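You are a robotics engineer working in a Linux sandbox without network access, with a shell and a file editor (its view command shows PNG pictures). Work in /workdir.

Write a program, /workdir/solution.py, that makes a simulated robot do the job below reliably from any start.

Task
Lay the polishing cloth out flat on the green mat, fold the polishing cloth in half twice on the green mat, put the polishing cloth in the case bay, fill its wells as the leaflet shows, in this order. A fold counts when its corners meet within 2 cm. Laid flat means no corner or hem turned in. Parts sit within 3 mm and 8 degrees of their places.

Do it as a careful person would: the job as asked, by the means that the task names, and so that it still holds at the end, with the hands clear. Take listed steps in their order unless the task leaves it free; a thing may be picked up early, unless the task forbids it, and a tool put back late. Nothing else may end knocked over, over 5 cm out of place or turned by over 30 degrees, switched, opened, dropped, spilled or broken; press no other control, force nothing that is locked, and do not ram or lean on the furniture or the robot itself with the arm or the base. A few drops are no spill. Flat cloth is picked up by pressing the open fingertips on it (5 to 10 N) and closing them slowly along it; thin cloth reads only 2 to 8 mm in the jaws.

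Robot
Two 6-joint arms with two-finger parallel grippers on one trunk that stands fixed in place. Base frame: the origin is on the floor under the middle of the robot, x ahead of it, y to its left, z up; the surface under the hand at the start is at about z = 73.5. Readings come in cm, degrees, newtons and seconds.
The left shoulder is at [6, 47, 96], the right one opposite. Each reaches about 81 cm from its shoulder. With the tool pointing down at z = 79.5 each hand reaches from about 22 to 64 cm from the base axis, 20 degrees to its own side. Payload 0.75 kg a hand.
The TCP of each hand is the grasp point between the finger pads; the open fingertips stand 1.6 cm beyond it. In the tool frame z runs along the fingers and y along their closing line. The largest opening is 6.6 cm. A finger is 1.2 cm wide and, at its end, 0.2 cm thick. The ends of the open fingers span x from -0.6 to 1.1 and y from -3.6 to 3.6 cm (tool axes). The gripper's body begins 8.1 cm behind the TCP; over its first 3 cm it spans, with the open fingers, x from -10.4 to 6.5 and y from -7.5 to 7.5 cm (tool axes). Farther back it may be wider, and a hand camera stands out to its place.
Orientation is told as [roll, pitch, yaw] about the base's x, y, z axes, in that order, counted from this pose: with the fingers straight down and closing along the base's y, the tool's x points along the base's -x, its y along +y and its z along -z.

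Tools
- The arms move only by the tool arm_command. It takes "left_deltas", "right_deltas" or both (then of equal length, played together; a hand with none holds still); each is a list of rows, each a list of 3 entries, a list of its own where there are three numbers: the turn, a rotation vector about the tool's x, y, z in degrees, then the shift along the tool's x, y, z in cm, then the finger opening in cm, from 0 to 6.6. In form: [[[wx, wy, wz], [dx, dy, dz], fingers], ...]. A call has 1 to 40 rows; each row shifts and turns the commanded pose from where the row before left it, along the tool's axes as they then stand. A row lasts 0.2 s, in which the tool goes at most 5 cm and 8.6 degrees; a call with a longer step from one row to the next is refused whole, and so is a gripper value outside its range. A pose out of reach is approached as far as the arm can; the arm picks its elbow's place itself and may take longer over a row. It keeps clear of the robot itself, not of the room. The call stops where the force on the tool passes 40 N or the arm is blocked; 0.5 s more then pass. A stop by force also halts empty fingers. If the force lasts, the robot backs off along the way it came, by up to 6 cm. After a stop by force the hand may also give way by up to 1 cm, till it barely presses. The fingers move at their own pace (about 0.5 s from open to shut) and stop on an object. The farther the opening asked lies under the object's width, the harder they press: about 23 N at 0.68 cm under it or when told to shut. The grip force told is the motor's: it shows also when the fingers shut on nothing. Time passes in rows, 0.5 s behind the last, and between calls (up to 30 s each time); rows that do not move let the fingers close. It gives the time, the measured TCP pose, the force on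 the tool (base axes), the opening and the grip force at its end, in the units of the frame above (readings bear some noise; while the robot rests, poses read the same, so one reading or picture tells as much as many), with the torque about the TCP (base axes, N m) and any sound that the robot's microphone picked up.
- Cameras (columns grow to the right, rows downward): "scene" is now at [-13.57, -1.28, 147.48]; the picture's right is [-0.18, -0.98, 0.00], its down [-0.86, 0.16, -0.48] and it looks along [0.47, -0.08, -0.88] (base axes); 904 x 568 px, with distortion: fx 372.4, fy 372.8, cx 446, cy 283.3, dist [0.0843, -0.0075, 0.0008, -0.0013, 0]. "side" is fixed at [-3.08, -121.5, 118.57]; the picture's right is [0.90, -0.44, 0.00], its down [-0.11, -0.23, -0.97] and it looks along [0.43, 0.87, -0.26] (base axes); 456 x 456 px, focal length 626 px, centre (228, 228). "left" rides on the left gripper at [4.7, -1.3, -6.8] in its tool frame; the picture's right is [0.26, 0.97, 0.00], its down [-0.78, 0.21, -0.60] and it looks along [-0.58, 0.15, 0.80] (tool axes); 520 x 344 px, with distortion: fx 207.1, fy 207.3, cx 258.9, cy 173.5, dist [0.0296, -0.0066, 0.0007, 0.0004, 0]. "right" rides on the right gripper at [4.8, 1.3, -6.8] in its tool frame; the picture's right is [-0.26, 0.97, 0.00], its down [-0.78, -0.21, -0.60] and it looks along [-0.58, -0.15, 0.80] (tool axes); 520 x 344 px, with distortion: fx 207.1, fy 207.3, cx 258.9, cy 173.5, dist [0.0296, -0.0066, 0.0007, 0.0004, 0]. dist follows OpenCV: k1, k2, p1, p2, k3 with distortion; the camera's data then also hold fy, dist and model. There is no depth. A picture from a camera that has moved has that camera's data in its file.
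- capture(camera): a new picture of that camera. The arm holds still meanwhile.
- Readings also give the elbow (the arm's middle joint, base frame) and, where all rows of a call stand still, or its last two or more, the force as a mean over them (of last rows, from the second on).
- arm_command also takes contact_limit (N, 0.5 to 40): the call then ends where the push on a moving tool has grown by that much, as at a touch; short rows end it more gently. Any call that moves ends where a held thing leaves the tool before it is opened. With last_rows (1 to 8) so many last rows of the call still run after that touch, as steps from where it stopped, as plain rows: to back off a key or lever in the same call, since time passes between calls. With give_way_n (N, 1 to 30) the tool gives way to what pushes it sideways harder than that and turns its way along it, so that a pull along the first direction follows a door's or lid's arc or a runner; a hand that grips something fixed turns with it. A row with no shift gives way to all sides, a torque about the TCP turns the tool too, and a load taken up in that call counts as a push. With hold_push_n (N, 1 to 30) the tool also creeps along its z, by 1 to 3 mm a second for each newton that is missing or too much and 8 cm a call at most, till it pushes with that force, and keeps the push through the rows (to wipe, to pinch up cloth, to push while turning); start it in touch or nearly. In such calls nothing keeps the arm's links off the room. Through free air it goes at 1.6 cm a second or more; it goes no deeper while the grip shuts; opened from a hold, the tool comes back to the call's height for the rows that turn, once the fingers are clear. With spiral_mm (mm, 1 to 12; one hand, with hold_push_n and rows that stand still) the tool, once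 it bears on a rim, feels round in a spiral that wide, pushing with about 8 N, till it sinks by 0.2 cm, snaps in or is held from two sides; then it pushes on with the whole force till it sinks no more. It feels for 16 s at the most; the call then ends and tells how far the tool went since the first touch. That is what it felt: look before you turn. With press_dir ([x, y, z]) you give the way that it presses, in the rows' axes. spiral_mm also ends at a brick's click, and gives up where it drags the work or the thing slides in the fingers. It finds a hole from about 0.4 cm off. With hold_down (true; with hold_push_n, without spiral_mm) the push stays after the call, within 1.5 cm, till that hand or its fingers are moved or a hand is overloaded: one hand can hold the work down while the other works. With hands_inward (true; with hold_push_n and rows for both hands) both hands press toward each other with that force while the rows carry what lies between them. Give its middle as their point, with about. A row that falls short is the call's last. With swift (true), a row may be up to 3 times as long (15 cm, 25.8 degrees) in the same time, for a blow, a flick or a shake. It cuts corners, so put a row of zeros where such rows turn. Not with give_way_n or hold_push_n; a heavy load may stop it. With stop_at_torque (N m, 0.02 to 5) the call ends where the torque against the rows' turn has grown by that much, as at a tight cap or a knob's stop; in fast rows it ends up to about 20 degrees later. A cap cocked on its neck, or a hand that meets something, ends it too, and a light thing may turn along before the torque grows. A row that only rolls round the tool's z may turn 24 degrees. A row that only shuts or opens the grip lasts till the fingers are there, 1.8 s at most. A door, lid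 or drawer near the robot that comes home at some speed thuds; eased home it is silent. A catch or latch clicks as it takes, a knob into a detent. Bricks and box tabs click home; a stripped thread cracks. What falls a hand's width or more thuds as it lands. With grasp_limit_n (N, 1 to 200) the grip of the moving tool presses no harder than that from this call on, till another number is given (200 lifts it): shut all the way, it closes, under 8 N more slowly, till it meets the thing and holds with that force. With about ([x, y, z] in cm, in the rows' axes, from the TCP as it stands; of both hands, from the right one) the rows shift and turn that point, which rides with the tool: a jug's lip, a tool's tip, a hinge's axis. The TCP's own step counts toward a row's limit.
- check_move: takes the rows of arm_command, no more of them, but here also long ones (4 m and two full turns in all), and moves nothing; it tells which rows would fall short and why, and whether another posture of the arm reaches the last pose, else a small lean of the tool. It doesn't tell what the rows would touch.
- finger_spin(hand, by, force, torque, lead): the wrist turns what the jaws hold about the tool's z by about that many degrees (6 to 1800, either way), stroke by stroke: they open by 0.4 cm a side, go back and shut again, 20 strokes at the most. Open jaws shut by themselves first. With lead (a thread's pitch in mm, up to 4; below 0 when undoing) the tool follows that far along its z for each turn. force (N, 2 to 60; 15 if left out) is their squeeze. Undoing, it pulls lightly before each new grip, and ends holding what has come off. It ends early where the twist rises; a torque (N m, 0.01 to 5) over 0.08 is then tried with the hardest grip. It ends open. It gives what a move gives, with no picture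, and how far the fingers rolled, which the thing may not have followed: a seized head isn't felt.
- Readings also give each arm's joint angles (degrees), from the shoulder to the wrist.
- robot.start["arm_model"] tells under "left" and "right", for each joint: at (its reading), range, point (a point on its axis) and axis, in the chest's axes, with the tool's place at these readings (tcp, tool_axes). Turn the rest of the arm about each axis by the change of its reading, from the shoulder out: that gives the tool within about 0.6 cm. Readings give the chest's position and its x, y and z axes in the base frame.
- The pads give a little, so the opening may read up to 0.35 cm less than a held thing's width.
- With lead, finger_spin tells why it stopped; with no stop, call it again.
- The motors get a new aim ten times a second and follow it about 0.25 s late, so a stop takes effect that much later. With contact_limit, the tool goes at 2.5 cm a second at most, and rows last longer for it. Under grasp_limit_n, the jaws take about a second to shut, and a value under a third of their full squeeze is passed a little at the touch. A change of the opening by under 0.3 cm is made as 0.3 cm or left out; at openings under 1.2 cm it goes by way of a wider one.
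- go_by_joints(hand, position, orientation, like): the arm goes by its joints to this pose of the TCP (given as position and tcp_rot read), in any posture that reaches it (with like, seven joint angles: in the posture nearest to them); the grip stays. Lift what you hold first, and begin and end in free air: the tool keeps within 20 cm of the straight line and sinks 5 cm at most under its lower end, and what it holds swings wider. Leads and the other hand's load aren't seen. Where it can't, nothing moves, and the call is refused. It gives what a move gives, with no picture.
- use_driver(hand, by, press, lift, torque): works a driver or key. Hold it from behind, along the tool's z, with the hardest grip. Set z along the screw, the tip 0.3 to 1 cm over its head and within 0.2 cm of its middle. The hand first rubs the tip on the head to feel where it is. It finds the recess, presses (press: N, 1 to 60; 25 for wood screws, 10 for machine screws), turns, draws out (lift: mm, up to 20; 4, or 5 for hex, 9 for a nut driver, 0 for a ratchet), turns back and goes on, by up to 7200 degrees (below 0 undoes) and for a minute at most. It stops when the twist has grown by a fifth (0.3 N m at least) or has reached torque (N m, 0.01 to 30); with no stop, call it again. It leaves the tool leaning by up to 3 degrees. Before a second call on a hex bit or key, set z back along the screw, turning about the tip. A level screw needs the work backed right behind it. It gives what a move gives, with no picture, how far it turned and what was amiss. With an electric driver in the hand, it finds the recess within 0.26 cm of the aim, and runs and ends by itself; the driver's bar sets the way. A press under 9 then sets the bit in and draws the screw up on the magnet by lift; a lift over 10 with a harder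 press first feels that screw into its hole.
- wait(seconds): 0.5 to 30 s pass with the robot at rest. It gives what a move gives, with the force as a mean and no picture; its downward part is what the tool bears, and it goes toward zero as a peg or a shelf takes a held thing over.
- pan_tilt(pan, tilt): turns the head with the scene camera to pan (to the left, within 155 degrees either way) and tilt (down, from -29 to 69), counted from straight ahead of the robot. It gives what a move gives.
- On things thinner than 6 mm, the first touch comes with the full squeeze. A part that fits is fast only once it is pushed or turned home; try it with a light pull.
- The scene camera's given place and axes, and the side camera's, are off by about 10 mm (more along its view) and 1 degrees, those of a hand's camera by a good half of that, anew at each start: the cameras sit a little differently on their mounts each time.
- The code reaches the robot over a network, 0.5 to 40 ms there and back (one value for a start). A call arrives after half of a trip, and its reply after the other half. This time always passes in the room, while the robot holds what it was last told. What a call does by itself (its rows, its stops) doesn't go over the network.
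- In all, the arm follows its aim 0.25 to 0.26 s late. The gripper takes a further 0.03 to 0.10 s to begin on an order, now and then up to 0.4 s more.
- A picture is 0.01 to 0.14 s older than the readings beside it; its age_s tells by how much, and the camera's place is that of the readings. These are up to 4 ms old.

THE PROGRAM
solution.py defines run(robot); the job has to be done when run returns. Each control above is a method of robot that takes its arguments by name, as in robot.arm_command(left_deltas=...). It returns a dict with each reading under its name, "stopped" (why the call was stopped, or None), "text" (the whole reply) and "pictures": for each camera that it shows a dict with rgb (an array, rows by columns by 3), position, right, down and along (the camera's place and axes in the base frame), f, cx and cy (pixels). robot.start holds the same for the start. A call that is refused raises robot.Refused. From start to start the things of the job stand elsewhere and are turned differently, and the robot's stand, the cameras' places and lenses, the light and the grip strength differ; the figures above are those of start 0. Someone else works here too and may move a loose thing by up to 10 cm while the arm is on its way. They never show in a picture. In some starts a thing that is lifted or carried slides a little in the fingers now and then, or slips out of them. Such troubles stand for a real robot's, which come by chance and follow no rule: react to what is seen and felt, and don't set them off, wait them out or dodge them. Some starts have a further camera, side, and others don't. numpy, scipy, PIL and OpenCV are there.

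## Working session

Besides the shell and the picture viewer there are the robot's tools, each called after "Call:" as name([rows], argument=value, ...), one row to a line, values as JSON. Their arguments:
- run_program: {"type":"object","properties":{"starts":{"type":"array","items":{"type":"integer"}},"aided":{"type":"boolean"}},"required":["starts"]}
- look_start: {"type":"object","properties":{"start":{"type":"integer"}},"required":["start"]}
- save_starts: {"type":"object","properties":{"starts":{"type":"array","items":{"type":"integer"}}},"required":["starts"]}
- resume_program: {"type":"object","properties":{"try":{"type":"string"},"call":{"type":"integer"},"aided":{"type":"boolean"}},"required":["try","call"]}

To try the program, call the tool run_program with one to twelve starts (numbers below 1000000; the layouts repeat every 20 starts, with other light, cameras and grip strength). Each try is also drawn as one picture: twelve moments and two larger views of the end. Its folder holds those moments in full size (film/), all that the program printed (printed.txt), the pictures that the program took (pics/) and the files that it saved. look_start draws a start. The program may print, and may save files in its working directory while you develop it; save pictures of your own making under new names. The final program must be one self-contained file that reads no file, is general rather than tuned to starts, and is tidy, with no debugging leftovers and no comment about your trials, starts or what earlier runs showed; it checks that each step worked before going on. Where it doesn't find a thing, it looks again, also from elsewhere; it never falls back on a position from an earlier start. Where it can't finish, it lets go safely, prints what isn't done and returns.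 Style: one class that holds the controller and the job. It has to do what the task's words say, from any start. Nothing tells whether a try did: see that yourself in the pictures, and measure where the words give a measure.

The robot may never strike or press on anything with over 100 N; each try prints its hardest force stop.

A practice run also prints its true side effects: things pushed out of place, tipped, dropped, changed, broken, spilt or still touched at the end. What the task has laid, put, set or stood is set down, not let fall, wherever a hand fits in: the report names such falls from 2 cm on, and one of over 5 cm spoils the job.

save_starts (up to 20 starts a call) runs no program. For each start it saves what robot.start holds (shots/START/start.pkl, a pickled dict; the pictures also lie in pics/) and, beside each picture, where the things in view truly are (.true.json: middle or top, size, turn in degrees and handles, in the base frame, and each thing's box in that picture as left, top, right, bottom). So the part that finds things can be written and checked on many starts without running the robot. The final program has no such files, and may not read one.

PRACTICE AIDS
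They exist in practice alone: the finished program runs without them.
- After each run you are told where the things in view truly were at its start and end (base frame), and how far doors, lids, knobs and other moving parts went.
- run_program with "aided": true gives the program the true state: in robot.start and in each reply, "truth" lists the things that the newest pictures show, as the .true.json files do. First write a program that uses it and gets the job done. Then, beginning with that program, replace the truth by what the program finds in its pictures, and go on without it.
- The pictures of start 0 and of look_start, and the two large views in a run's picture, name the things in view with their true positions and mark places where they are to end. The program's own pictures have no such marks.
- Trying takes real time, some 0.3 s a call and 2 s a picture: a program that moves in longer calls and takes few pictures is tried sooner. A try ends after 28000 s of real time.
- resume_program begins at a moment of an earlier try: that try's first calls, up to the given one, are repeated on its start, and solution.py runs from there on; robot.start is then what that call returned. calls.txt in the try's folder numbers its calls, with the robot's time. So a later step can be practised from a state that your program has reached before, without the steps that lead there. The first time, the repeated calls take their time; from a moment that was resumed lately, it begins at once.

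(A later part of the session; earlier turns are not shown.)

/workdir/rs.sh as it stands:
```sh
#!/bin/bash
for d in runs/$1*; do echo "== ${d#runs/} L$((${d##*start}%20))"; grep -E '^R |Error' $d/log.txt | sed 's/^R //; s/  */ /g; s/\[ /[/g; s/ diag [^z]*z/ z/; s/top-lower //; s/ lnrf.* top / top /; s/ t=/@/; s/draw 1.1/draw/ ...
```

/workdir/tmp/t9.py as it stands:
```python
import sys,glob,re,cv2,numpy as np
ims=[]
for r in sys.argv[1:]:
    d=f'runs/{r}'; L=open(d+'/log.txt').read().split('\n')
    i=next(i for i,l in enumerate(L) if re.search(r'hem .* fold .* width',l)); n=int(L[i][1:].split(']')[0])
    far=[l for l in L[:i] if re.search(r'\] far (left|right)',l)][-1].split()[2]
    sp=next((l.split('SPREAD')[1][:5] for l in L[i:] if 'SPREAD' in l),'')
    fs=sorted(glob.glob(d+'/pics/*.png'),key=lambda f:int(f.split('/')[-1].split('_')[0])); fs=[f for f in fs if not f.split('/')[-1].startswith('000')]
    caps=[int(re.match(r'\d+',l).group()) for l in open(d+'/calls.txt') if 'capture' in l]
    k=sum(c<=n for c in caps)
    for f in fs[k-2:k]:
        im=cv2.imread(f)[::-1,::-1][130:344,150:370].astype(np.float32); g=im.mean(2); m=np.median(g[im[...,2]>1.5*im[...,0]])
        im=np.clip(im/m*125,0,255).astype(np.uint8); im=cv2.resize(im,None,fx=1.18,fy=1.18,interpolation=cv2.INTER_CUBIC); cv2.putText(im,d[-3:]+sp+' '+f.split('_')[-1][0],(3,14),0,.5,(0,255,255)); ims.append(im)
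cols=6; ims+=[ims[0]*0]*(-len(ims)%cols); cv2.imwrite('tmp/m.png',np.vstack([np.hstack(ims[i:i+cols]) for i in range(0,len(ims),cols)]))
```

Call:
run_program(starts=[540,541,542,544,546,547,548,550,552,553,555,556], aided=true)

```text
start 540: the program ran to its end; ended at 257 s after 201 calls; force stops 0; side effects: none; picture: runs/104_start540/film.png
truly, at the start (base frame, cm): polishing cloth middle [51.6, 38.3, 74.9], its own corners [[55.9, 45.3, 72.0], [48.5, 39.7, 73.6], [42.5, 30.1, 73.6], [62.6, 35.6, 73.6]], 27% lying open; green mat top [51.0, 6.0, 73.7], turned -90.0 degrees; case bay top [56.5, -25.0, 73.9], turned -90.0 degrees; lens spray middle [32.7, -27.9, 77.9], turned 76.0 degrees; dust blower middle [41.3, -27.2, 77.9], turned -83.0 degrees; swab tube middle [33.1, -17.2, 77.3], turned -169.0 degrees; dusting brush middle [42.0, -33.4, 77.1], turned -109.0 degrees; grease pot middle [41.3, -20.6, 75.3], turned 159.0 degrees; colour filter middle [36.6, -38.0, 75.1], turned -121.0 degrees; colour filter middle [49.2, -49.6, 75.1], turned 172.0 degrees; optics care case middle [56.5, -30.0, 74.7], turned -90.0 degrees; narrow copper plate middle [37.0, -49.5, 74.9], turned -90.0 degrees; wide copper plate middle [37.0, -54.5, 74.9], turned -90.0 degrees; plate rest middle [37.0, -58.5, 74.1], turned 0.0 degrees
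truly, at the end (base frame, cm): polishing cloth middle [54.8, -26.7, 74.3], its own corners [[60.5, -18.5, 74.6], [60.3, -19.0, 74.3], [61.2, -19.0, 74.0], [60.3, -18.5, 74.8]], 26% lying open; green mat top [51.0, 6.0, 73.7], turned -90.0 degrees; case bay top [56.5, -25.2, 73.9], turned -90.0 degrees; lens spray middle [32.7, -27.9, 77.9], turned 76.0 degrees; dust blower middle [41.3, -27.2, 77.9], turned -83.0 degrees; swab tube middle [33.1, -17.2, 77.3], turned -169.0 degrees; dusting brush middle [42.0, -33.4, 77.1], turned -109.0 degrees; grease pot middle [41.3, -20.6, 75.3], turned 159.0 degrees; colour filter middle [36.6, -38.0, 75.1], turned -121.0 degrees; colour filter middle [49.2, -49.6, 75.1], turned 172.0 degrees; narrow copper plate middle [37.0, -49.5, 74.9], turned -90.0 degrees; wide copper plate middle [37.0, -54.5, 74.9], turned -90.0 degrees; plate rest middle [37.0, -58.5, 74.1], turned 0.0 degrees; wide copper plate middle [37.0, -61.3, 74.9], turned -90.0 degrees; narrow copper plate middle [37.0, -66.7, 74.9], turned -90.0 degrees; lower cell frame middle [47.0, -60.0, 74.1], turned -90.0 degrees

start 541: the program ran to its end; ended at 332 s after 254 calls; force stops 0; side effects: none; picture: runs/104_start541/film.png
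truly, at the start (base frame, cm): polishing cloth middle [57.3, 41.9, 75.0], its own corners [[62.3, 47.9, 74.1], [54.1, 44.9, 73.6], [45.7, 33.3, 74.2], [68.7, 41.2, 73.6]], 32% lying open; green mat top [51.0, 16.0, 73.7], turned -90.0 degrees; case bay top [56.5, -15.0, 73.9], turned -90.0 degrees; lens spray middle [42.1, -30.5, 77.9], turned -99.0 degrees; dust blower middle [40.8, -15.4, 77.9], turned -153.0 degrees; swab tube middle [33.8, -9.8, 77.3], turned 54.0 degrees; dusting brush middle [32.0, -18.3, 77.1], turned -76.0 degrees; grease pot middle [38.0, -21.5, 75.3], turned -94.0 degrees; colour filter middle [40.7, -8.1, 75.1], turned 174.0 degrees; colour filter middle [35.4, -27.6, 75.1], turned -119.0 degrees; narrow copper plate middle [37.0, -39.5, 74.9], turned -90.0 degrees
truly, at the end (base frame, cm): polishing cloth middle [48.1, 22.1, 74.2], its own corners [[38.4, 3.2, 74.1], [54.4, 27.1, 73.8], [49.1, 42.2, 74.5], [47.5, 28.5, 74.0]], 46% lying open; green mat top [51.0, 16.0, 73.7], turned -90.0 degrees; case bay top [56.5, -15.0, 73.9], turned -90.0 degrees; lens spray middle [42.1, -30.5, 77.9], turned -99.0 degrees; dust blower middle [40.8, -15.4, 77.9], turned -153.0 degrees; swab tube middle [33.8, -9.8, 77.3], turned 54.0 degrees; dusting brush middle [32.0, -18.3, 77.1], turned -76.0 degrees; grease pot middle [38.0, -21.5, 75.3], turned -94.0 degrees; colour filter middle [40.7, -8.1, 75.1], turned 174.0 degrees; colour filter middle [35.4, -27.6, 75.1], turned -119.0 degrees; wide copper plate middle [37.0, -44.5, 74.9], turned -90.0 degrees; wide copper plate middle [37.0, -51.3, 74.9], turned -90.0 degrees; narrow copper plate middle [37.0, -39.5, 74.9], turned -90.0 degrees; plate rest middle [37.0, -48.5, 74.1], turned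 0.0 degrees; narrow copper plate middle [37.0, -56.7, 74.9], turned -90.0 degrees; lower cell frame middle [47.0, -50.0, 74.1], turned -90.0 degrees

start 542: the program ran to its end; ended at 271 s after 213 calls; force stops 0; side effects: none; picture: runs/104_start542/film.png
truly, at the start (base frame, cm): polishing cloth middle [46.0, 44.3, 74.4], its own corners [[39.6, 51.6, 64.7], [42.0, 45.5, 73.6], [42.3, 31.7, 73.6], [53.0, 46.0, 73.8]], 24% lying open; green mat top [46.0, 11.0, 73.7], turned -90.0 degrees; case bay top [51.5, -20.0, 73.9], turned -90.0 degrees; lens spray middle [27.3, -31.9, 77.9], turned 96.0 degrees; dust blower middle [34.7, -25.3, 77.9], turned -6.0 degrees; swab tube middle [39.6, -44.9, 77.3], turned 174.0 degrees; dusting brush middle [33.4, -31.0, 77.1], turned 92.0 degrees; grease pot middle [27.3, -12.3, 75.3], turned -8.0 degrees; colour filter middle [34.8, -18.8, 75.1], turned -117.0 degrees; colour filter middle [34.9, -37.1, 75.1], turned 33.0 degrees; optics care case middle [51.5, -25.0, 74.7], turned -90.0 degrees; narrow copper plate middle [32.0, -44.5, 74.9], turned -90.0 degrees
truly, at the end (base frame, cm): polishing cloth middle [50.1, -21.2, 74.4], its own corners [[55.7, -12.7, 74.4], [55.1, -13.1, 74.2], [55.5, -13.2, 74.0], [55.3, -12.7, 74.8]], 25% lying open; green mat top [46.0, 11.0, 73.7], turned -90.0 degrees; case bay top [51.5, -20.0, 73.9], turned -90.0 degrees; lens spray middle [27.3, -31.9, 77.9], turned 96.0 degrees; dust blower middle [34.7, -25.3, 77.9], turned -6.0 degrees; swab tube middle [39.6, -44.9, 77.3], turned 174.0 degrees; dusting brush middle [33.4, -31.0, 77.1], turned 92.0 degrees; grease pot middle [27.3, -12.3, 75.3], turned -8.0 degrees; colour filter middle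 [34.8, -18.8, 75.1], turned -117.0 degrees; colour filter middle [34.9, -37.1, 75.1], turned 33.0 degrees; narrow copper plate middle [32.0, -44.5, 74.9], turned -90.0 degrees; wide copper plate middle [32.0, -49.5, 74.9], turned -90.0 degrees; wide copper plate middle [32.0, -56.3, 74.9], turned -90.0 degrees; plate rest middle [32.0, -53.5, 74.1], turned 0.0 degrees; narrow copper plate middle [32.0, -61.7, 74.9], turned -90.0 degrees; lower cell frame middle [42.0, -55.0, 74.1], turned -90.0 degrees

start 544: the program ran to its end; ended at 269 s after 203 calls; force stops 0; side effects: none; picture: runs/104_start544/film.png
truly, at the start (base frame, cm): polishing cloth middle [50.0, 27.2, 75.3], its own corners [[50.8, 34.2, 73.6], [46.2, 26.8, 73.6], [49.2, 13.9, 73.8], [59.5, 32.4, 73.6]], 26% lying open; green mat top [51.0, 1.0, 73.7], turned -90.0 degrees; case bay top [56.5, -30.0, 73.9], turned -90.0 degrees; lens spray middle [31.9, -44.8, 77.9], turned -91.0 degrees; dust blower middle [39.4, -31.6, 77.9], turned 161.0 degrees; swab tube middle [41.1, -40.1, 77.3], turned 78.0 degrees; dusting brush middle [38.8, -25.9, 77.1], turned -176.0 degrees; grease pot middle [33.8, -20.1, 75.3], turned -129.0 degrees; colour filter middle [33.2, -39.1, 75.1], turned -27.0 degrees; colour filter middle [32.5, -31.4, 75.1], turned -113.0 degrees; optics care case middle [56.5, -35.0, 74.7], turned -90.0 degrees; narrow copper plate middle [37.0, -54.5, 74.9], turned -90.0 degrees
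truly, at the end (base frame, cm): polishing cloth middle [55.8, -30.2, 74.4], its own corners [[61.5, -21.0, 74.3], [60.4, -21.6, 74.1], [61.1, -22.7, 74.0], [61.4, -22.8, 74.5]], 28% lying open; green mat top [51.0, 1.0, 73.7], turned -90.0 degrees; case bay top [56.5, -30.0, 73.9], turned -90.0 degrees; lens spray middle [31.9, -44.8, 77.9], turned -91.0 degrees; dust blower middle [39.4, -31.6, 77.9], turned 161.0 degrees; swab tube middle [41.1, -40.1, 77.3], turned 78.0 degrees; dusting brush middle [38.8, -25.9, 77.1], turned -176.0 degrees; grease pot middle [33.8, -20.1, 75.3], turned -129.0 degrees; colour filter middle [33.2, -39.1, 75.1], turned -27.0 degrees; colour filter middle [32.5, -31.4, 75.1], turned -113.0 degrees; narrow copper plate middle [37.0, -54.5, 74.9], turned -90.0 degrees; wide copper plate middle [37.0, -59.5, 74.9], turned -90.0 degrees; plate rest middle [37.0, -63.5, 74.1], turned 0.0 degrees; wide copper plate middle [37.0, -66.3, 74.9], turned -90.0 degrees; narrow copper plate middle [37.0, -71.7, 74.9], turned -90.0 degrees; lower cell frame middle [47.0, -65.0, 74.1], turned -90.0 degrees

start 546: the program ran to its end; ended at 348 s after 279 calls; force stops 1, the hardest at 40 N; side effects: none; picture: runs/104_start546/film.png
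truly, at the start (base frame, cm): polishing cloth middle [48.8, 33.4, 75.1], its own corners [[54.1, 39.4, 74.1], [46.3, 36.4, 73.6], [38.2, 24.5, 73.8], [60.5, 33.7, 73.6]], 31% lying open; green mat top [46.0, 6.0, 73.7], turned -90.0 degrees; case bay top [51.5, -25.0, 73.9], turned -90.0 degrees; lens spray middle [27.2, -37.0, 77.9], turned 3.0 degrees; dust blower middle [35.7, -38.6, 77.9], turned -172.0 degrees; swab tube middle [27.4, -18.0, 77.3], turned 63.0 degrees; dusting brush middle [33.2, -16.8, 77.1], turned 59.0 degrees; grease pot middle [36.1, -29.6, 75.3], turned 61.0 degrees; colour filter middle [42.9, -48.6, 75.1], turned 167.0 degrees; colour filter middle [29.4, -22.8, 75.1], turned -178.0 degrees; optics care case middle [51.5, -30.0, 74.7], turned -90.0 degrees; narrow copper plate middle [32.0, -49.5, 74.9], turned -90.0 degrees
truly, at the end (base frame, cm): polishing cloth middle [50.6, -25.4, 74.4], its own corners [[58.0, -21.4, 74.1], [55.2, -16.5, 74.8], [56.7, -16.5, 74.4], [56.5, -17.1, 74.0]], 28% lying open; green mat top [46.0, 6.0, 73.7], turned -90.0 degrees; case bay top [51.5, -25.0, 73.9], turned -90.0 degrees; lens spray middle [27.2, -37.0, 77.9], turned 3.0 degrees; dust blower middle [35.7, -38.6, 77.9], turned -172.0 degrees; swab tube middle [27.4, -18.0, 77.3], turned 63.0 degrees; dusting brush middle [33.2, -16.8, 77.1], turned 59.0 degrees; grease pot middle [36.1, -29.6, 75.3], turned 61.0 degrees; colour filter middle [42.9, -48.6, 75.1], turned 167.0 degrees; colour filter middle [29.4, -22.8, 75.1], turned -178.0 degrees; narrow copper plate middle [32.0, -49.5, 74.9], turned -90.0 degrees; wide copper plate middle [32.0, -54.5, 74.9], turned -90.0 degrees; plate rest middle [32.0, -58.5, 74.1], turned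 0.0 degrees; wide copper plate middle [32.0, -61.3, 74.9], turned -90.0 degrees; narrow copper plate middle [32.0, -66.7, 74.9], turned -90.0 degrees; lower cell frame middle [42.0, -60.0, 74.1], turned -90.0 degrees

start 547: the program ran to its end; ended at 248 s after 200 calls; force stops 0; side effects: none; picture: runs/104_start547/film.png
truly, at the start (base frame, cm): polishing cloth middle [44.8, 22.6, 75.2], its own corners [[48.9, 28.4, 74.7], [41.8, 24.7, 73.6], [36.3, 14.6, 73.8], [55.6, 21.6, 73.6]], 25% lying open; green mat top [51.0, -4.0, 73.7], turned -90.0 degrees; case bay top [56.5, -35.0, 73.9], turned -90.0 degrees; lens spray middle [33.5, -46.0, 77.9], turned -143.0 degrees; dust blower middle [41.6, -35.1, 77.9], turned -109.0 degrees; swab tube middle [30.6, -26.1, 77.3], turned -20.0 degrees; dusting brush middle [32.9, -50.8, 77.1], turned 14.0 degrees; grease pot middle [36.7, -27.6, 75.3], turned 53.0 degrees; colour filter middle [40.0, -41.1, 75.1], turned -78.0 degrees; colour filter middle [34.5, -39.5, 75.1], turned -114.0 degrees; optics care case middle [56.5, -40.0, 74.7], turned -90.0 degrees; narrow copper plate middle [37.0, -59.5, 74.9], turned -90.0 degrees; wide copper plate middle [37.0, -64.5, 74.9], turned -90.0 degrees
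truly, at the end (base frame, cm): polishing cloth middle [41.3, -6.2, 74.1], its own corners [[47.9, 8.6, 73.8], [46.3, -19.1, 73.8], [48.1, -19.8, 74.8], [48.8, 6.2, 74.2]], 48% lying open; green mat top [51.0, -4.0, 73.7], turned -90.0 degrees; case bay top [56.5, -35.0, 73.9], turned -90.0 degrees; lens spray middle [33.5, -46.0, 77.9], turned -143.0 degrees; dust blower middle [41.6, -35.1, 77.9], turned -109.0 degrees; swab tube middle [30.6, -26.1, 77.3], turned -20.0 degrees; dusting brush middle [32.9, -50.8, 77.1], turned 14.0 degrees; grease pot middle [36.7, -27.6, 75.3], turned 53.0 degrees; colour filter middle [40.0, -41.1, 75.1], turned -78.0 degrees; colour filter middle [34.5, -39.5, 75.1], turned -114.0 degrees; narrow copper plate middle [37.0, -59.5, 74.9], turned -90.0 degrees; wide copper plate middle [37.0, -64.5, 74.9], turned -90.0 degrees; plate rest middle [37.0, -68.5, 74.1], turned 0.0 degrees; wide copper plate middle [37.0, -71.3, 74.9], turned -90.0 degrees; narrow copper plate middle [37.0, -76.7, 74.9], turned -90.0 degrees; lower cell frame middle [47.0, -70.0, 74.1], turned -90.0 degrees

start 548: the program ran to its end; ended at 330 s after 272 calls; force stops 0; side effects: none; picture: runs/104_start548/film.png
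truly, at the start (base frame, cm): polishing cloth middle [43.5, 29.1, 75.1], its own corners [[48.3, 34.5, 74.0], [40.3, 31.5, 73.6], [32.0, 20.9, 73.6], [55.7, 27.6, 73.6]], 31% lying open; green mat top [46.0, 1.0, 73.7], turned -90.0 degrees; case bay top [51.5, -30.0, 73.9], turned -90.0 degrees; lens spray middle [36.2, -36.2, 77.9], turned -44.0 degrees; dust blower middle [35.5, -45.2, 77.9], turned -137.0 degrees; swab tube middle [37.6, -53.6, 77.3], turned 157.0 degrees; dusting brush middle [30.1, -23.6, 77.1], turned -164.0 degrees; grease pot middle [35.0, -22.9, 75.3], turned 93.0 degrees; colour filter middle [29.3, -41.5, 75.1], turned 104.0 degrees; colour filter middle [33.7, -29.1, 75.1], turned -3.0 degrees; optics care case middle [51.5, -35.0, 74.7], turned -90.0 degrees; narrow copper plate middle [32.0, -54.5, 74.9], turned -90.0 degrees; wide copper plate middle [32.0, -59.5, 74.9], turned -90.0 degrees; plate rest middle [32.0, -63.5, 74.1], turned 0.0 degrees; lower cell frame middle [42.0, -65.0, 74.1], turned -90.0 degrees; wide copper plate middle [32.0, -66.3, 74.9], turned -90.0 degrees
truly, at the end (base frame, cm): polishing cloth middle [52.8, -29.9, 74.4], its own corners [[61.0, -24.4, 75.9], [58.8, -21.8, 74.2], [59.7, -22.6, 74.0], [60.8, -26.5, 75.3]], 29% lying open; green mat top [46.0, 1.0, 73.7], turned -90.0 degrees; case bay top [51.5, -30.0, 73.9], turned -90.0 degrees; lens spray middle [36.2, -36.2, 77.9], turned -44.0 degrees; dust blower middle [35.5, -45.2, 77.9], turned -137.0 degrees; swab tube middle [37.6, -53.6, 77.3], turned 157.0 degrees; dusting brush middle [30.1, -23.6, 77.1], turned -164.0 degrees; grease pot middle [35.0, -22.9, 75.3], turned 93.0 degrees; colour filter middle [29.3, -41.5, 75.1], turned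 104.0 degrees; colour filter middle [33.7, -29.1, 75.1], turned -3.0 degrees; narrow copper plate middle [32.0, -54.5, 74.9], turned -90.0 degrees; wide copper plate middle [32.0, -59.5, 74.9], turned -90.0 degrees; plate rest middle [32.0, -63.5, 74.1], turned 0.0 degrees; wide copper plate middle [32.0, -66.3, 74.9], turned -90.0 degrees; narrow copper plate middle [32.0, -71.7, 74.9], turned -90.0 degrees; lower cell frame middle [42.0, -65.0, 74.1], turned -90.0 degrees

start 550: the program ran to its end; ended at 277 s after 213 calls; force stops 0; side effects: none; picture: runs/104_start550/film.png
truly, at the start (base frame, cm): polishing cloth middle [52.9, 33.4, 75.2], its own corners [[55.8, 40.5, 74.0], [49.8, 33.8, 73.6], [48.8, 22.7, 73.8], [61.7, 35.8, 73.6]], 23% lying open; green mat top [46.0, 11.0, 73.7], turned -90.0 degrees; case bay top [51.5, -20.0, 73.9], turned -90.0 degrees; lens spray middle [38.0, -10.2, 77.9], turned 1.0 degrees; dust blower middle [35.4, -16.2, 77.9], turned -95.0 degrees; swab tube middle [35.5, -36.8, 77.3], turned -8.0 degrees; dusting brush middle [28.3, -29.5, 77.1], turned -26.0 degrees; grease pot middle [29.6, -22.3, 75.3], turned -70.0 degrees; colour filter middle [34.3, -31.9, 75.1], turned 98.0 degrees; colour filter middle [28.8, -14.8, 75.1], turned 86.0 degrees; optics care case middle [51.5, -25.0, 74.7], turned -90.0 degrees; narrow copper plate middle [32.0, -44.5, 74.9], turned -90.0 degrees
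truly, at the end (base frame, cm): polishing cloth middle [49.7, -19.2, 74.9], its own corners [[49.0, -12.6, 74.2], [45.0, -10.5, 76.3], [53.1, -10.6, 74.6], [58.3, -11.3, 74.0]], 34% lying open; green mat top [46.0, 11.0, 73.7], turned -90.0 degrees; case bay top [51.5, -20.0, 73.9], turned -90.0 degrees; lens spray middle [38.0, -10.2, 77.9], turned 1.0 degrees; dust blower middle [35.4, -16.2, 77.9], turned -95.0 degrees; swab tube middle [35.5, -36.8, 77.3], turned -8.0 degrees; dusting brush middle [28.3, -29.5, 77.1], turned -26.0 degrees; grease pot middle [29.6, -22.3, 75.3], turned -70.0 degrees; colour filter middle [34.3, -31.9, 75.1], turned 98.0 degrees; colour filter middle [28.8, -14.8, 75.1], turned 86.0 degrees; narrow copper plate middle [32.0, -44.5, 74.9], turned -90.0 degrees; wide copper plate middle [32.0, -49.5, 74.9], turned -90.0 degrees; wide copper plate middle [32.0, -56.3, 74.9], turned -90.0 degrees; plate rest middle [32.0, -53.5, 74.1], turned 0.0 degrees; narrow copper plate middle [32.0, -61.7, 74.9], turned -90.0 degrees; lower cell frame middle [42.0, -55.0, 74.1], turned -90.0 degrees

start 552: the program ran to its end; ended at 268 s after 212 calls; force stops 1, the hardest at 40 N; side effects: none; picture: runs/104_start552/film.png
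truly, at the start (base frame, cm): polishing cloth middle [50.8, 38.4, 75.1], its own corners [[52.9, 45.4, 74.0], [47.3, 39.9, 73.6], [49.0, 25.7, 73.8], [61.3, 42.4, 73.6]], 27% lying open; green mat top [51.0, 11.0, 73.7], turned -90.0 degrees; case bay top [56.5, -20.0, 73.9], turned -90.0 degrees; lens spray middle [41.3, -34.6, 77.9], turned -125.0 degrees; dust blower middle [42.2, -20.0, 77.9], turned -95.0 degrees; swab tube middle [50.9, -44.0, 77.3], turned -162.0 degrees; dusting brush middle [41.7, -12.5, 77.1], turned -78.0 degrees; grease pot middle [33.4, -24.7, 75.3], turned 11.0 degrees; colour filter middle [34.7, -33.0, 75.1], turned -140.0 degrees; colour filter middle [34.5, -16.0, 75.1], turned 169.0 degrees; optics care case middle [56.5, -25.0, 74.7], turned -90.0 degrees; narrow copper plate middle [37.0, -44.5, 74.9], turned -90.0 degrees; wide copper plate middle [37.0, -49.5, 74.9], turned -90.0 degrees
truly, at the end (base frame, cm): polishing cloth middle [55.4, -21.8, 74.3], its own corners [[61.2, -13.5, 74.3], [60.9, -14.1, 74.2], [61.2, -14.0, 74.0], [61.1, -13.7, 74.9]], 26% lying open; green mat top [51.0, 11.0, 73.7], turned -90.0 degrees; case bay top [56.5, -20.3, 73.9], turned -90.0 degrees; lens spray middle [41.3, -34.6, 77.9], turned -125.0 degrees; dust blower middle [42.2, -20.0, 77.9], turned -95.0 degrees; swab tube middle [50.9, -44.0, 77.3], turned -162.0 degrees; dusting brush middle [41.7, -12.5, 77.1], turned -78.0 degrees; grease pot middle [33.4, -24.7, 75.3], turned 11.0 degrees; colour filter middle [34.7, -33.0, 75.1], turned -140.0 degrees; colour filter middle [34.5, -16.0, 75.1], turned 169.0 degrees; wide copper plate middle [37.0, -49.5, 74.9], turned -90.0 degrees; narrow copper plate middle [37.0, -44.5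, 74.9], turned -90.0 degrees; wide copper plate middle [37.0, -56.3, 74.9], turned -90.0 degrees; plate rest middle [37.0, -53.5, 74.1], turned 0.0 degrees; narrow copper plate middle [37.0, -61.7, 74.9], turned -90.0 degrees; lower cell frame middle [47.0, -55.0, 74.1], turned -90.0 degrees

start 553: the program ran to its end; ended at 308 s after 239 calls; force stops 0; side effects: none; picture: runs/104_start553/film.png
truly, at the start (base frame, cm): polishing cloth middle [50.3, 35.8, 75.2], its own corners [[53.8, 40.3, 74.3], [46.8, 37.6, 73.6], [42.0, 27.9, 73.8], [62.1, 34.9, 73.6]], 27% lying open; green mat top [51.0, 11.0, 73.7], turned -90.0 degrees; case bay top [56.5, -20.0, 73.9], turned -90.0 degrees; lens spray middle [37.1, -23.0, 77.9], turned 18.0 degrees; dust blower middle [42.6, -17.0, 77.9], turned 162.0 degrees; swab tube middle [53.9, -43.8, 77.3], turned -106.0 degrees; dusting brush middle [34.7, -36.2, 77.1], turned 60.0 degrees; grease pot middle [32.2, -12.0, 75.3], turned -5.0 degrees; colour filter middle [40.2, -37.9, 75.1], turned -55.0 degrees; colour filter middle [41.6, -10.9, 75.1], turned -88.0 degrees; optics care case middle [56.5, -25.0, 74.7], turned -90.0 degrees; narrow copper plate middle [37.0, -44.5, 74.9], turned -90.0 degrees
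truly, at the end (base frame, cm): polishing cloth middle [55.3, -18.8, 74.8], its own corners [[55.0, -8.0, 75.7], [47.7, -9.9, 76.6], [63.9, -12.7, 74.3], [63.8, -12.8, 74.5]], 31% lying open; green mat top [51.0, 11.0, 73.7], turned -90.0 degrees; case bay top [56.5, -20.0, 73.9], turned -90.0 degrees; lens spray middle [37.1, -23.0, 77.9], turned 18.0 degrees; dust blower middle [42.6, -17.0, 77.9], turned 162.0 degrees; swab tube middle [53.9, -43.8, 77.3], turned -106.0 degrees; dusting brush middle [34.7, -36.2, 77.1], turned 60.0 degrees; grease pot middle [32.2, -12.0, 75.3], turned -5.0 degrees; colour filter middle [40.2, -37.9, 75.1], turned -55.0 degrees; colour filter middle [41.6, -10.9, 75.1], turned -88.0 degrees; narrow copper plate middle [37.0, -44.5, 74.9], turned -90.0 degrees; wide copper plate middle [37.0, -49.5, 74.9], turned -90.0 degrees; wide copper plate middle [37.0, -56.3, 74.9], turned -90.0 degrees; plate rest middle [37.0, -53.5, 74.1], turned 0.0 degrees; narrow copper plate middle [37.0, -61.7, 74.9], turned -90.0 degrees; lower cell frame middle [47.0, -55.0, 74.1], turned -90.0 degrees

start 555: the program ran to its end; ended at 340 s after 285 calls; force stops 1, the hardest at 40 N; side effects: none; picture: runs/104_start555/film.png
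truly, at the start (base frame, cm): polishing cloth middle [54.4, 39.3, 75.1], its own corners [[57.9, 45.9, 74.3], [50.6, 40.5, 73.6], [47.6, 28.7, 73.8], [65.3, 40.9, 73.6]], 27% lying open; green mat top [51.0, 11.0, 73.7], turned -90.0 degrees; case bay top [56.5, -20.0, 73.9], turned -90.0 degrees; lens spray middle [41.5, -31.5, 77.9], turned 147.0 degrees; dust blower middle [34.7, -10.4, 77.9], turned 165.0 degrees; swab tube middle [37.0, -36.6, 77.3], turned 117.0 degrees; dusting brush middle [35.9, -29.3, 77.1], turned -43.0 degrees; grease pot middle [40.3, -17.7, 75.3], turned 22.0 degrees; colour filter middle [45.0, -45.2, 75.1], turned 88.0 degrees; colour filter middle [31.7, -20.9, 75.1], turned -53.0 degrees; optics care case middle [56.5, -25.0, 74.7], turned -90.0 degrees; narrow copper plate middle [37.0, -44.5, 74.9], turned -90.0 degrees; wide copper plate middle [37.0, -49.5, 74.9], turned -90.0 degrees; plate rest middle [37.0, -53.5, 74.1], turned 0.0 degrees; wide copper plate middle [37.0, -56.3, 74.9], turned -90.0 degrees; lower cell frame middle [47.0, -55.0, 74.1], turned -90.0 degrees
truly, at the end (base frame, cm): polishing cloth middle [43.9, 11.3, 73.9], its own corners [[29.9, 26.5, 74.4], [29.2, -1.8, 74.4], [57.9, -3.5, 73.8], [58.4, 26.1, 73.8]], 96% lying open; green mat top [51.0, 11.0, 73.7], turned -90.0 degrees; case bay top [56.5, -20.0, 73.9], turned -90.0 degrees; lens spray middle [41.5, -31.5, 77.9], turned 147.0 degrees; dust blower middle [34.7, -10.4, 77.9], turned 165.0 degrees; swab tube middle [37.0, -36.6, 77.3], turned 117.0 degrees; dusting brush middle [35.9, -29.3, 77.1], turned -43.0 degrees; grease pot middle [40.3, -17.7, 75.3], turned 22.0 degrees; colour filter middle [45.0, -45.2, 75.1], turned 88.0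 degrees; colour filter middle [31.7, -20.9, 75.1], turned -53.0 degrees; narrow copper plate middle [37.0, -44.5, 74.9], turned -90.0 degrees; wide copper plate middle [37.0, -49.5, 74.9], turned -90.0 degrees; wide copper plate middle [37.0, -56.3, 74.9], turned -90.0 degrees; plate rest middle [37.0, -53.5, 74.1], turned 0.0 degrees; narrow copper plate middle [37.0, -61.7, 74.9], turned -90.0 degrees; lower cell frame middle [47.0, -55.0, 74.1], turned -90.0 degrees

start 556: the program ran to its end; ended at 317 s after 244 calls; force stops 2, the hardest at 40 N; side effects: none; picture: runs/104_start556/film.png
truly, at the start (base frame, cm): polishing cloth middle [53.9, 31.5, 75.1], its own corners [[58.1, 37.3, 74.4], [50.8, 34.1, 73.6], [44.5, 22.0, 73.8], [65.3, 31.5, 73.6]], 29% lying open; green mat top [51.0, 6.0, 73.7], turned -90.0 degrees; case bay top [56.5, -25.0, 73.9], turned -90.0 degrees; lens spray middle [40.6, -23.8, 77.9], turned 167.0 degrees; dust blower middle [41.1, -33.0, 77.9], turned -13.0 degrees; swab tube middle [41.8, -40.3, 77.3], turned -88.0 degrees; dusting brush middle [33.5, -26.9, 77.1], turned 90.0 degrees; grease pot middle [31.8, -33.6, 75.3], turned 25.0 degrees; colour filter middle [59.1, -48.8, 75.1], turned -75.0 degrees; colour filter middle [41.4, -15.6, 75.1], turned 53.0 degrees; optics care case middle [56.5, -30.0, 74.7], turned -90.0 degrees; narrow copper plate middle [37.0, -49.5, 74.9], turned -90.0 degrees; wide copper plate middle [37.0, -54.5, 74.9], turned -90.0 degrees
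truly, at the end (base frame, cm): polishing cloth middle [47.5, 5.3, 74.0], its own corners [[33.2, 20.4, 74.2], [33.1, -9.5, 73.9], [62.2, -7.4, 74.3], [62.1, 19.3, 74.1]], 92% lying open; green mat top [51.0, 6.0, 73.7], turned -90.0 degrees; case bay top [56.5, -25.0, 73.9], turned -90.0 degrees; lens spray middle [40.6, -23.8, 77.9], turned 167.0 degrees; dust blower middle [41.1, -33.0, 77.9], turned -13.0 degrees; swab tube middle [41.8, -40.3, 77.3], turned -88.0 degrees; dusting brush middle [33.5, -26.9, 77.1], turned 90.0 degrees; grease pot middle [31.8, -33.6, 75.3], turned 25.0 degrees; colour filter middle [59.1, -48.8, 75.1], turned -75.0 degrees; colour filter middle [41.4, -15.6, 75.1], turned 53.0 degrees; narrow copper plate middle [37.0, -49.5, 74.9], turned -90.0 degrees; wide copper plate middle [37.0, -54.5, 74.9], turned -90.0 degrees; plate rest middle [37.0, -58.5, 74.1], turned 0.0 degrees; wide copper plate middle [37.0, -61.3, 74.9], turned -90.0 degrees; narrow copper plate middle [37.0, -66.7, 74.9], turned -90.0 degrees; lower cell frame middle [47.0, -60.0, 74.1], turned -90.0 degrees
```

```bash
cd /workdir; ./rs.sh 104 200 | grep -v "^stops"; python3 tmp/t8.py 104 2>/dev/null
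```

```text
== 104_start540 L0
draw; A@96/30.6; pull; flat True a873 top 0.5 over -0.6 #3; fold_once True a445 [15.1 30.5] w0.5@162; fold1 left [0. 0.3 0.4] right [0.3 -0.3 0.6] hem [-3.3 0.5 0.3] sides [15.1 30.5] #4
fold_again True a227 [15.4 15.4] w1.4@212
square along [0.2 -0.5 0.5 -0.2] out [0.5 -0.1 -0.9 0.6] z [0.5 0.3 0.1 0.7] SPREAD 1.81 #5
stow_cloth True None@247
bay True [4. 6.7] z [0.7 0.4 0.1 0.9] SPREAD 1.30
== 104_start541 L1
draw; A@95/28.2; pull; pull; pull; B@230/29.5; B@274/27.9; B-fail@307/28.4;  if s.robot.clock>s.LIMIT and len(s.done)<1: raise RuntimeError('time')
RuntimeError: time
== 104_start542 L2
draw; A@106/29.0; pull; flat True a863 top 1.4 over -0.5 #3; fold_once True a445 [15.3 30.3] w0.5@171; fold1 left [0. 0.5 0.6] right [0.3 -0.5 0.2] hem [-0.5 -2. 0.3] sides [15.3 30.3] #4
fold_again True a231 [15.5 15.8] w1.2@223
square along [0.5 -0.5 -0.1 0. ] out [0.6 -0.3 -0.9 0.6] z [0.4 0.2 0.1 1. ] SPREAD 1.69 #5
stow_cloth True None@260
bay True [3.9 7.3] z [0.5 0.3 0.1 0.9] SPREAD 0.96
== 104_start544 L4
draw; A@97/28.2; pull; flat True a869 top 1.2 over -1.0 #3; fold_once True a442 [15.2 30.3] w0.6@167; fold1 left [0. 0.3 0.1] right [0.1 -0.2 0.8] hem [-3.7 3.2 0.3] sides [15.2 30.3] #4
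fold_again True a229 [15.8 16.7] w3.5@224
square along [0.9 -0.6 -0.1 -0.2] out [0.7 -0.3 -1.3 0.8] z [0.2 0.1 0.1 0.3] SPREAD 2.28 #5
stow_cloth True None@258
bay True [4.7 8.2] z [0.4 0.2 0.1 0.6] SPREAD 1.81
== 104_start546 L6
draw; A@100/43.0; draw; A@183/30.5; flat True a875 top 2.1 over -0.6 #4; fold_once True a433 [14.7 30.5] w0.7@222; fold1 left [-0.6 0.5 0. ] right [0.3 0.3 0.4] hem [0.2 -0.3 0.3] sides [14.7 30.5] #5
fold_again True a228 [15.2 16.1] w2.7@278
square along [-1.8 -0.1 1.2 0.7] out [0. 0.6 0. -0.7] z [0.6 0.6 0.2 0.1] SPREAD 3.03 #6
stow_cloth True None@338
bay True [4.9 7.2] z [0.2 0.9 0.5 0.1] SPREAD 5.69
== 104_start547 L7
draw; A@92/28.2; pull; pull; flat True a872 top 0.6 over -1.0 #4; fold_once True a445 [15.3 30.2] w0.5@185; fold1 left [0.2 0.2 0.3] right [1.5 -1.6 0.6] hem [-2.7 -1.7 0.3] sides [15.3 30.2] #5
fold_again False a406 [15.4 29.3] w6.5@244
== 104_start548 L8
draw; A@89/28.0; pull; pull; pull; flat True a865 top 1.4 over -0.6 #5; fold_once True a445 [15.3 30.3] w0.6@208; fold1 left [0. 0.3 0.4] right [0. -0.2 0.9] hem [-1.7 2.4 0.4] sides [15.3 30.3] #6
fold_again True a241 [16. 16.9] w1.8@262
square along [1.4 -1.8 -0.7 1.2] out [-0.9 1.8 0.8 -1.6] z [0.3 0.3 0.1 0.4] SPREAD 4.54 #7
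stow_cloth True None@319
bay True [8.4 6.3] z [2. 0.3 0.1 1.4] SPREAD 5.22
== 104_start550 L10
draw; A@96/29.4; pull; flat True a879 top 0.4 over -1.5 #3; fold_once True a445 [15.2 30.3] w0.6@167; fold1 left [-0.1 0.6 0.3] right [0.2 -0.2 0.6] hem [-0.8 -0.9 0.3] sides [15.2 30.3] #4
fold_again True a274 [16.1 22.9] w10.4@233
square along [-3.1 -6.7 2.3 7.5] out [0.2 -2.2 2.6 -0.6] z [1.8 0.2 0.8 0.2] SPREAD 14.28 #5
stow_cloth True None@266
bay True [-0.2 9. ] z [0.3 2.4 0.7 0.1] SPREAD 13.52
== 104_start552 L12
draw; A@99/28.3; pull; flat True a875 top 1.2 over -0.6 #3; fold_once True a447 [15.2 30.4] w0.5@170; fold1 left [0.1 0.3 0.7] right [0.2 -0.3 0.5] hem [-3.4 -1.6 0.4] sides [15.2 30.4] #4
fold_again True a233 [15.4 15.8] w1.0@223
square along [0.3 -0.1 -0. -0.2] out [0.2 -0.3 -0.4 0.4] z [0.4 0.2 0.1 1.1] SPREAD 1.26 #5
stow_cloth True None@257
bay True [5. 6.9] z [0.4 0.3 0.1 1. ] SPREAD 0.95
== 104_start553 L13
draw; A@96/28.4; pull; pull; flat True a859 top 0.8 over -2.4 #4; fold_once True a439 [15.1 30.3] w0.6@209; fold1 left [0. 0.6 0.1] right [0. -0.1 0.6] hem [-3.5 -3. 0.3] sides [15.1 30.3] #5
fold_again True a257 [17.3 20. ] w7.6@260
square along [-2.7 -10.7 6.6 6.9] out [0.2 -1.5 0.4 0.9] z [0.1 0.1 0.1 0.3] SPREAD 17.74 #6
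stow_cloth True None@297
bay False [1. 9.3] z [1.8 2.7 0.4 0.6] SPREAD 16.60
== 104_start555 L15
draw; A@96/27.7; pull; B@196/26.0; pull; pull; pull; B@334/26.2;  if s.robot.clock>s.LIMIT and len(s.done)<1: raise RuntimeError('time')
RuntimeError: time
== 104_start556 L16
draw; A@91/28.0; pull; pull; B@194/29.8; pull; pull; pull; A@310/26.1;  if s.robot.clock>s.LIMIT and len(s.done)<1: raise RuntimeError('time')
RuntimeError: time
27.7 104_start555 c3 in 0.3 side 0.1 z 0.1 | c2 in 0.7 side 0.1 z 0.1 0.08 0.18 1 B
28.0 104_start548 c3 in 0.8 side -0.1 z 0.1 | c2 in 0.9 side 0.7 z 0.8 0.14 0.22 3 flat
28.0 104_start556 c3 in 1.2 side 0.2 z 0.1 | c2 in 0.7 side 0.1 z 0.1 0.1 0.2 2 B
28.2 104_start541 c3 in 0.7 side 0.2 z 0.1 | c2 in 0.9 side 0.1 z 1.1 0.15 0.23 3 B
28.2 104_start544 c3 in 0.2 side -0.2 z 0.1 | c2 in 0.3 side 0.7 z 0.1 0.11 0.15 1 flat
28.2 104_start547 c3 in 0.6 side 0.3 z -0.1 | c2 in 0.7 side -0.1 z 0.9 0.13 0.21 2 flat
28.3 104_start552 c3 in 0.4 side 0.0 z 0.1 | c2 in 1.1 side 0.0 z 0.6 0.1 0.19 1 flat
28.4 104_start553 c3 in 0.9 side 0.2 z 0.1 | c2 in 0.6 side -0.2 z 2.0 0.07 0.18 2 flat
29.0 104_start542 c3 in 0.7 side 0.7 z 0.6 | c2 in 1.0 side 0.0 z 0.8 0.09 0.19 1 flat
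29.4 104_start550 c3 in 1.0 side 0.2 z 0.2 | c2 in 0.5 side 0.0 z 0.1 0.1 0.16 1 flat
30.6 104_start540 c3 in 0.7 side 0.3 z 0.1 | c2 in 0.9 side -0.4 z 0.5 0.21 0.16 1 flat
43.0 104_start546 c3 in 0.4 side -0.2 z 0.1 | c2 in 0.9 side -0.1 z 0.1 0.08 0.11 0 draw
```

```bash
cd /workdir; python3 tmp/t9.py 104_start540 104_start542 104_start552 104_start544 104_start546 104_start548 104_start547 104_start550 104_start553; for r in 547 550 553 548 546 544; do echo == $r; awk '/R fold1/{f=1} /R fold_again/{exit} f' runs/104_start$r/log.txt | grep -E "slid [0-9]|hem .* fold|down off|pinch t|STOP" | sed -E 's/ gf [0-9.]+//g; s/array//g; s/ +/ /g; s/ lag \[[^]]*\]//g; s/ yaw -?[0-9]+//g; s/ t=[0-9.]+//' | cut -c1-220; done
```

```text
== 547
[160] slid 1.5,16 1.5,10 1.2,8 0.6,8 0.6,9 | r at [-4.3 -1.9 0.3] lean 6 F [7.1, 0.0, 9.5] op 4.63
[164] hem [-2.12 -2.02 0.1 ] fold [-16.69 -2.28 0.1 ] width 14.57
[174] down off [([ 0.01, -0.06, 0.12]), ([0.06, 0.08, 0.18])] | r at [-2.2 -2.1 0.2] lean 4 F [-7.1, -7.7, 15.8] op 4.21 | l at [-15.8 -2.2 0.5] lean 30 F [-5.9, 11.7, 13.7] op 4.24
 [176] STOP stopped in row 6 (right hand): the held thing left the tool; the commanded pose is now the measured one
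[177] pinch | r at [-2.7 -2.1 1.3] lean 3 F [8.5, 9.2, -0.7] op 0.0 | l at [-16.1 -1.8 1.2] lean 30 F [-2.1, 3.4, 0.4] op 0.21
[189] down off [([ 0.16, -0.03, 0.14])] | r at [-2.2 -2.1 0.3] lean 4 F [-9.0, -10.0, 15.6] op 4.21
[192] pinch | r at [-3.1 -2.2 1.4] lean 3 F [5.3, 6.4, -5.8] op 0.0
== 550
[140] slid 1.5,14 1.5,9 1.0,8 0.4,7 0.3,9 0.2,8 | l at [-3.1 -0.6 0.3] lean 1 F [13.5, -4.1, 9.0] op 4.6
[144] hem [-0.69 -0.79 0.1 ] fold [-15.37 -1.19 0.1 ] width 14.68
[154] down off [([ 0.01, -0.1 , 0.17]), ([ 0.07, -0.12, 0.26])] | l at [-0.8 -0.9 0.3] lean 0 F [-4.5, 3.9, 12.7] op 4.32 | r at [-14.5 -1.3 0.6] lean 27 F [-7.1, -15.6, 16.1] op 4.39
 [156] STOP stopped in row 6 (left hand): the held thing left the tool; the commanded pose is now the measured one
[157] pinch | l at [-1.1 -0. 1.4] lean 2 F [-6.2, 5.0, 1.4] op 0.0 | r at [-14.3 -2. 1.3] lean 26 F [-1.8, -3.3, 0.5] op 0.18
[167] down off [([-0.01, -0.09, 0.2 ])] | l at [-1.3 -0.9 0.3] lean 0 F [-11.8, 10.9, 16.8] op 4.37
[170] pinch | l at [-1.3 -0.6 1.8] lean 1 F [9.9, -8.4, -5.6] op 0.18
== 553
[178] slid 1.5,13 1.5,10 1.0,9 0.7,8 0.6,9 | l at [-5.8 -3.1 0.3] lean 2 F [7.1, -1.0, 9.5] op 4.61
[182] hem [-3.28 -2.91 0.1 ] fold [-17.82 -3.41 0.1 ] width 14.55
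[190] down off [([ 0.08, -0.1 , 0.13]), ([-0.01, 0.02, 0.18])] | l at [-3.3 -3. 0.2] lean 0 F [-12.3, 12.0, 14.4] op 4.28 | r at [-17. -3.4 0.5] lean 26 F [-6.8, -17.9, 13.9] op 4.25
[193] pinch | l at [-3.5 -2.8 1.5] lean 1 F [9.2, -8.6, -5.2] op 0.18 | r at [-17.1 -3.9 1.9] lean 26 F [2.9, 8.1, -5.8] op 0.18
== 548
[182] slid 1.5,13 1.5,8 1.2,7 0.7,7 | l at [-3.9 2.1 0.4] lean 2 F [2.3, 2.1, 7.7] op 4.62
[186] hem [-1.58 2.55 0.1 ] fold [-16.26 1.71 0.1 ] width 14.70
[196] down off [([-0.16, 0.07, 0.13]), ([ 0.09, -0.12, 0.17])] | l at [-1.8 2.6 0.2] lean 1 F [-3.3, 4.2, 15.1] op 4.23 | r at [-15.4 1.6 0.5] lean 26 F [-5.2, -13.4, 13.5] op 4.24
[199] pinch | l at [-2.1 3. 1.4] lean 2 F [-0.5, 0.8, -4.9] op 0.2 | r at [-15.3 1.4 1.7] lean 26 F [2.5, 13.2, -6.1] op 0.31
== 546
[186] slid 1.5,12 1.5,8 1.0,8 0.6,8 0.5,9 | l at [-1.9 -0.4 0.4] lean 2 F [4.7, 1.6, 8.7] op 4.62
[190] hem [ 0.46 -0.33 0.1 ] fold [-13.91 -0.04 0.1 ] width 14.38
[201] down off [([-0.06, 0.08, 0.11]), ([-0.07, 0.09, 0.06])] | l at [ 0.3 -0.2 0.2] lean 0 F [-9.8, 8.5, 15.7] op 4.33 | r at [-13.2 0. 0.4] lean 27 F [-6.9, -16.3, 16.3] op 4.39
[204] pinch | l at [-0. 0.5 0.9] lean 2 F [7.5, -7.4, -4.8] op 0.23 | r at [-13.2 -1. 0.9] lean 26 F [2.8, 11.5, -6.3] op 0.21
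== 544
[142] slid 1.5,13 1.5,9 1.1,9 0.9,7 0.7,8 | l at [-5.8 3.1 0.3] lean 8 F [9.3, -2.3, 9.3] op 4.59
[146] hem [-3.53 3.41 0.1 ] fold [-18. 2.76 0.1 ] width 14.49
[156] down off [([-0.04, -0.1 , 0.05]), ([ 0.11, -0.11, 0.06])] | l at [-3.7 3.3 0.2] lean 7 F [-13.8, 14.6, 17.5] op 4.35 | r at [-17.1 2.7 0.4] lean 31 F [-6.5, -17.3, 16.0] op 4.23
[159] pinch | l at [-3.9 3.5 1.4] lean 5 F [-3.2, 3.7, -3.2] op 0.24 | r at [-17.2 2.5 1.7] lean 30 F [4.9, 12.6, -6.5] op 0.21
```

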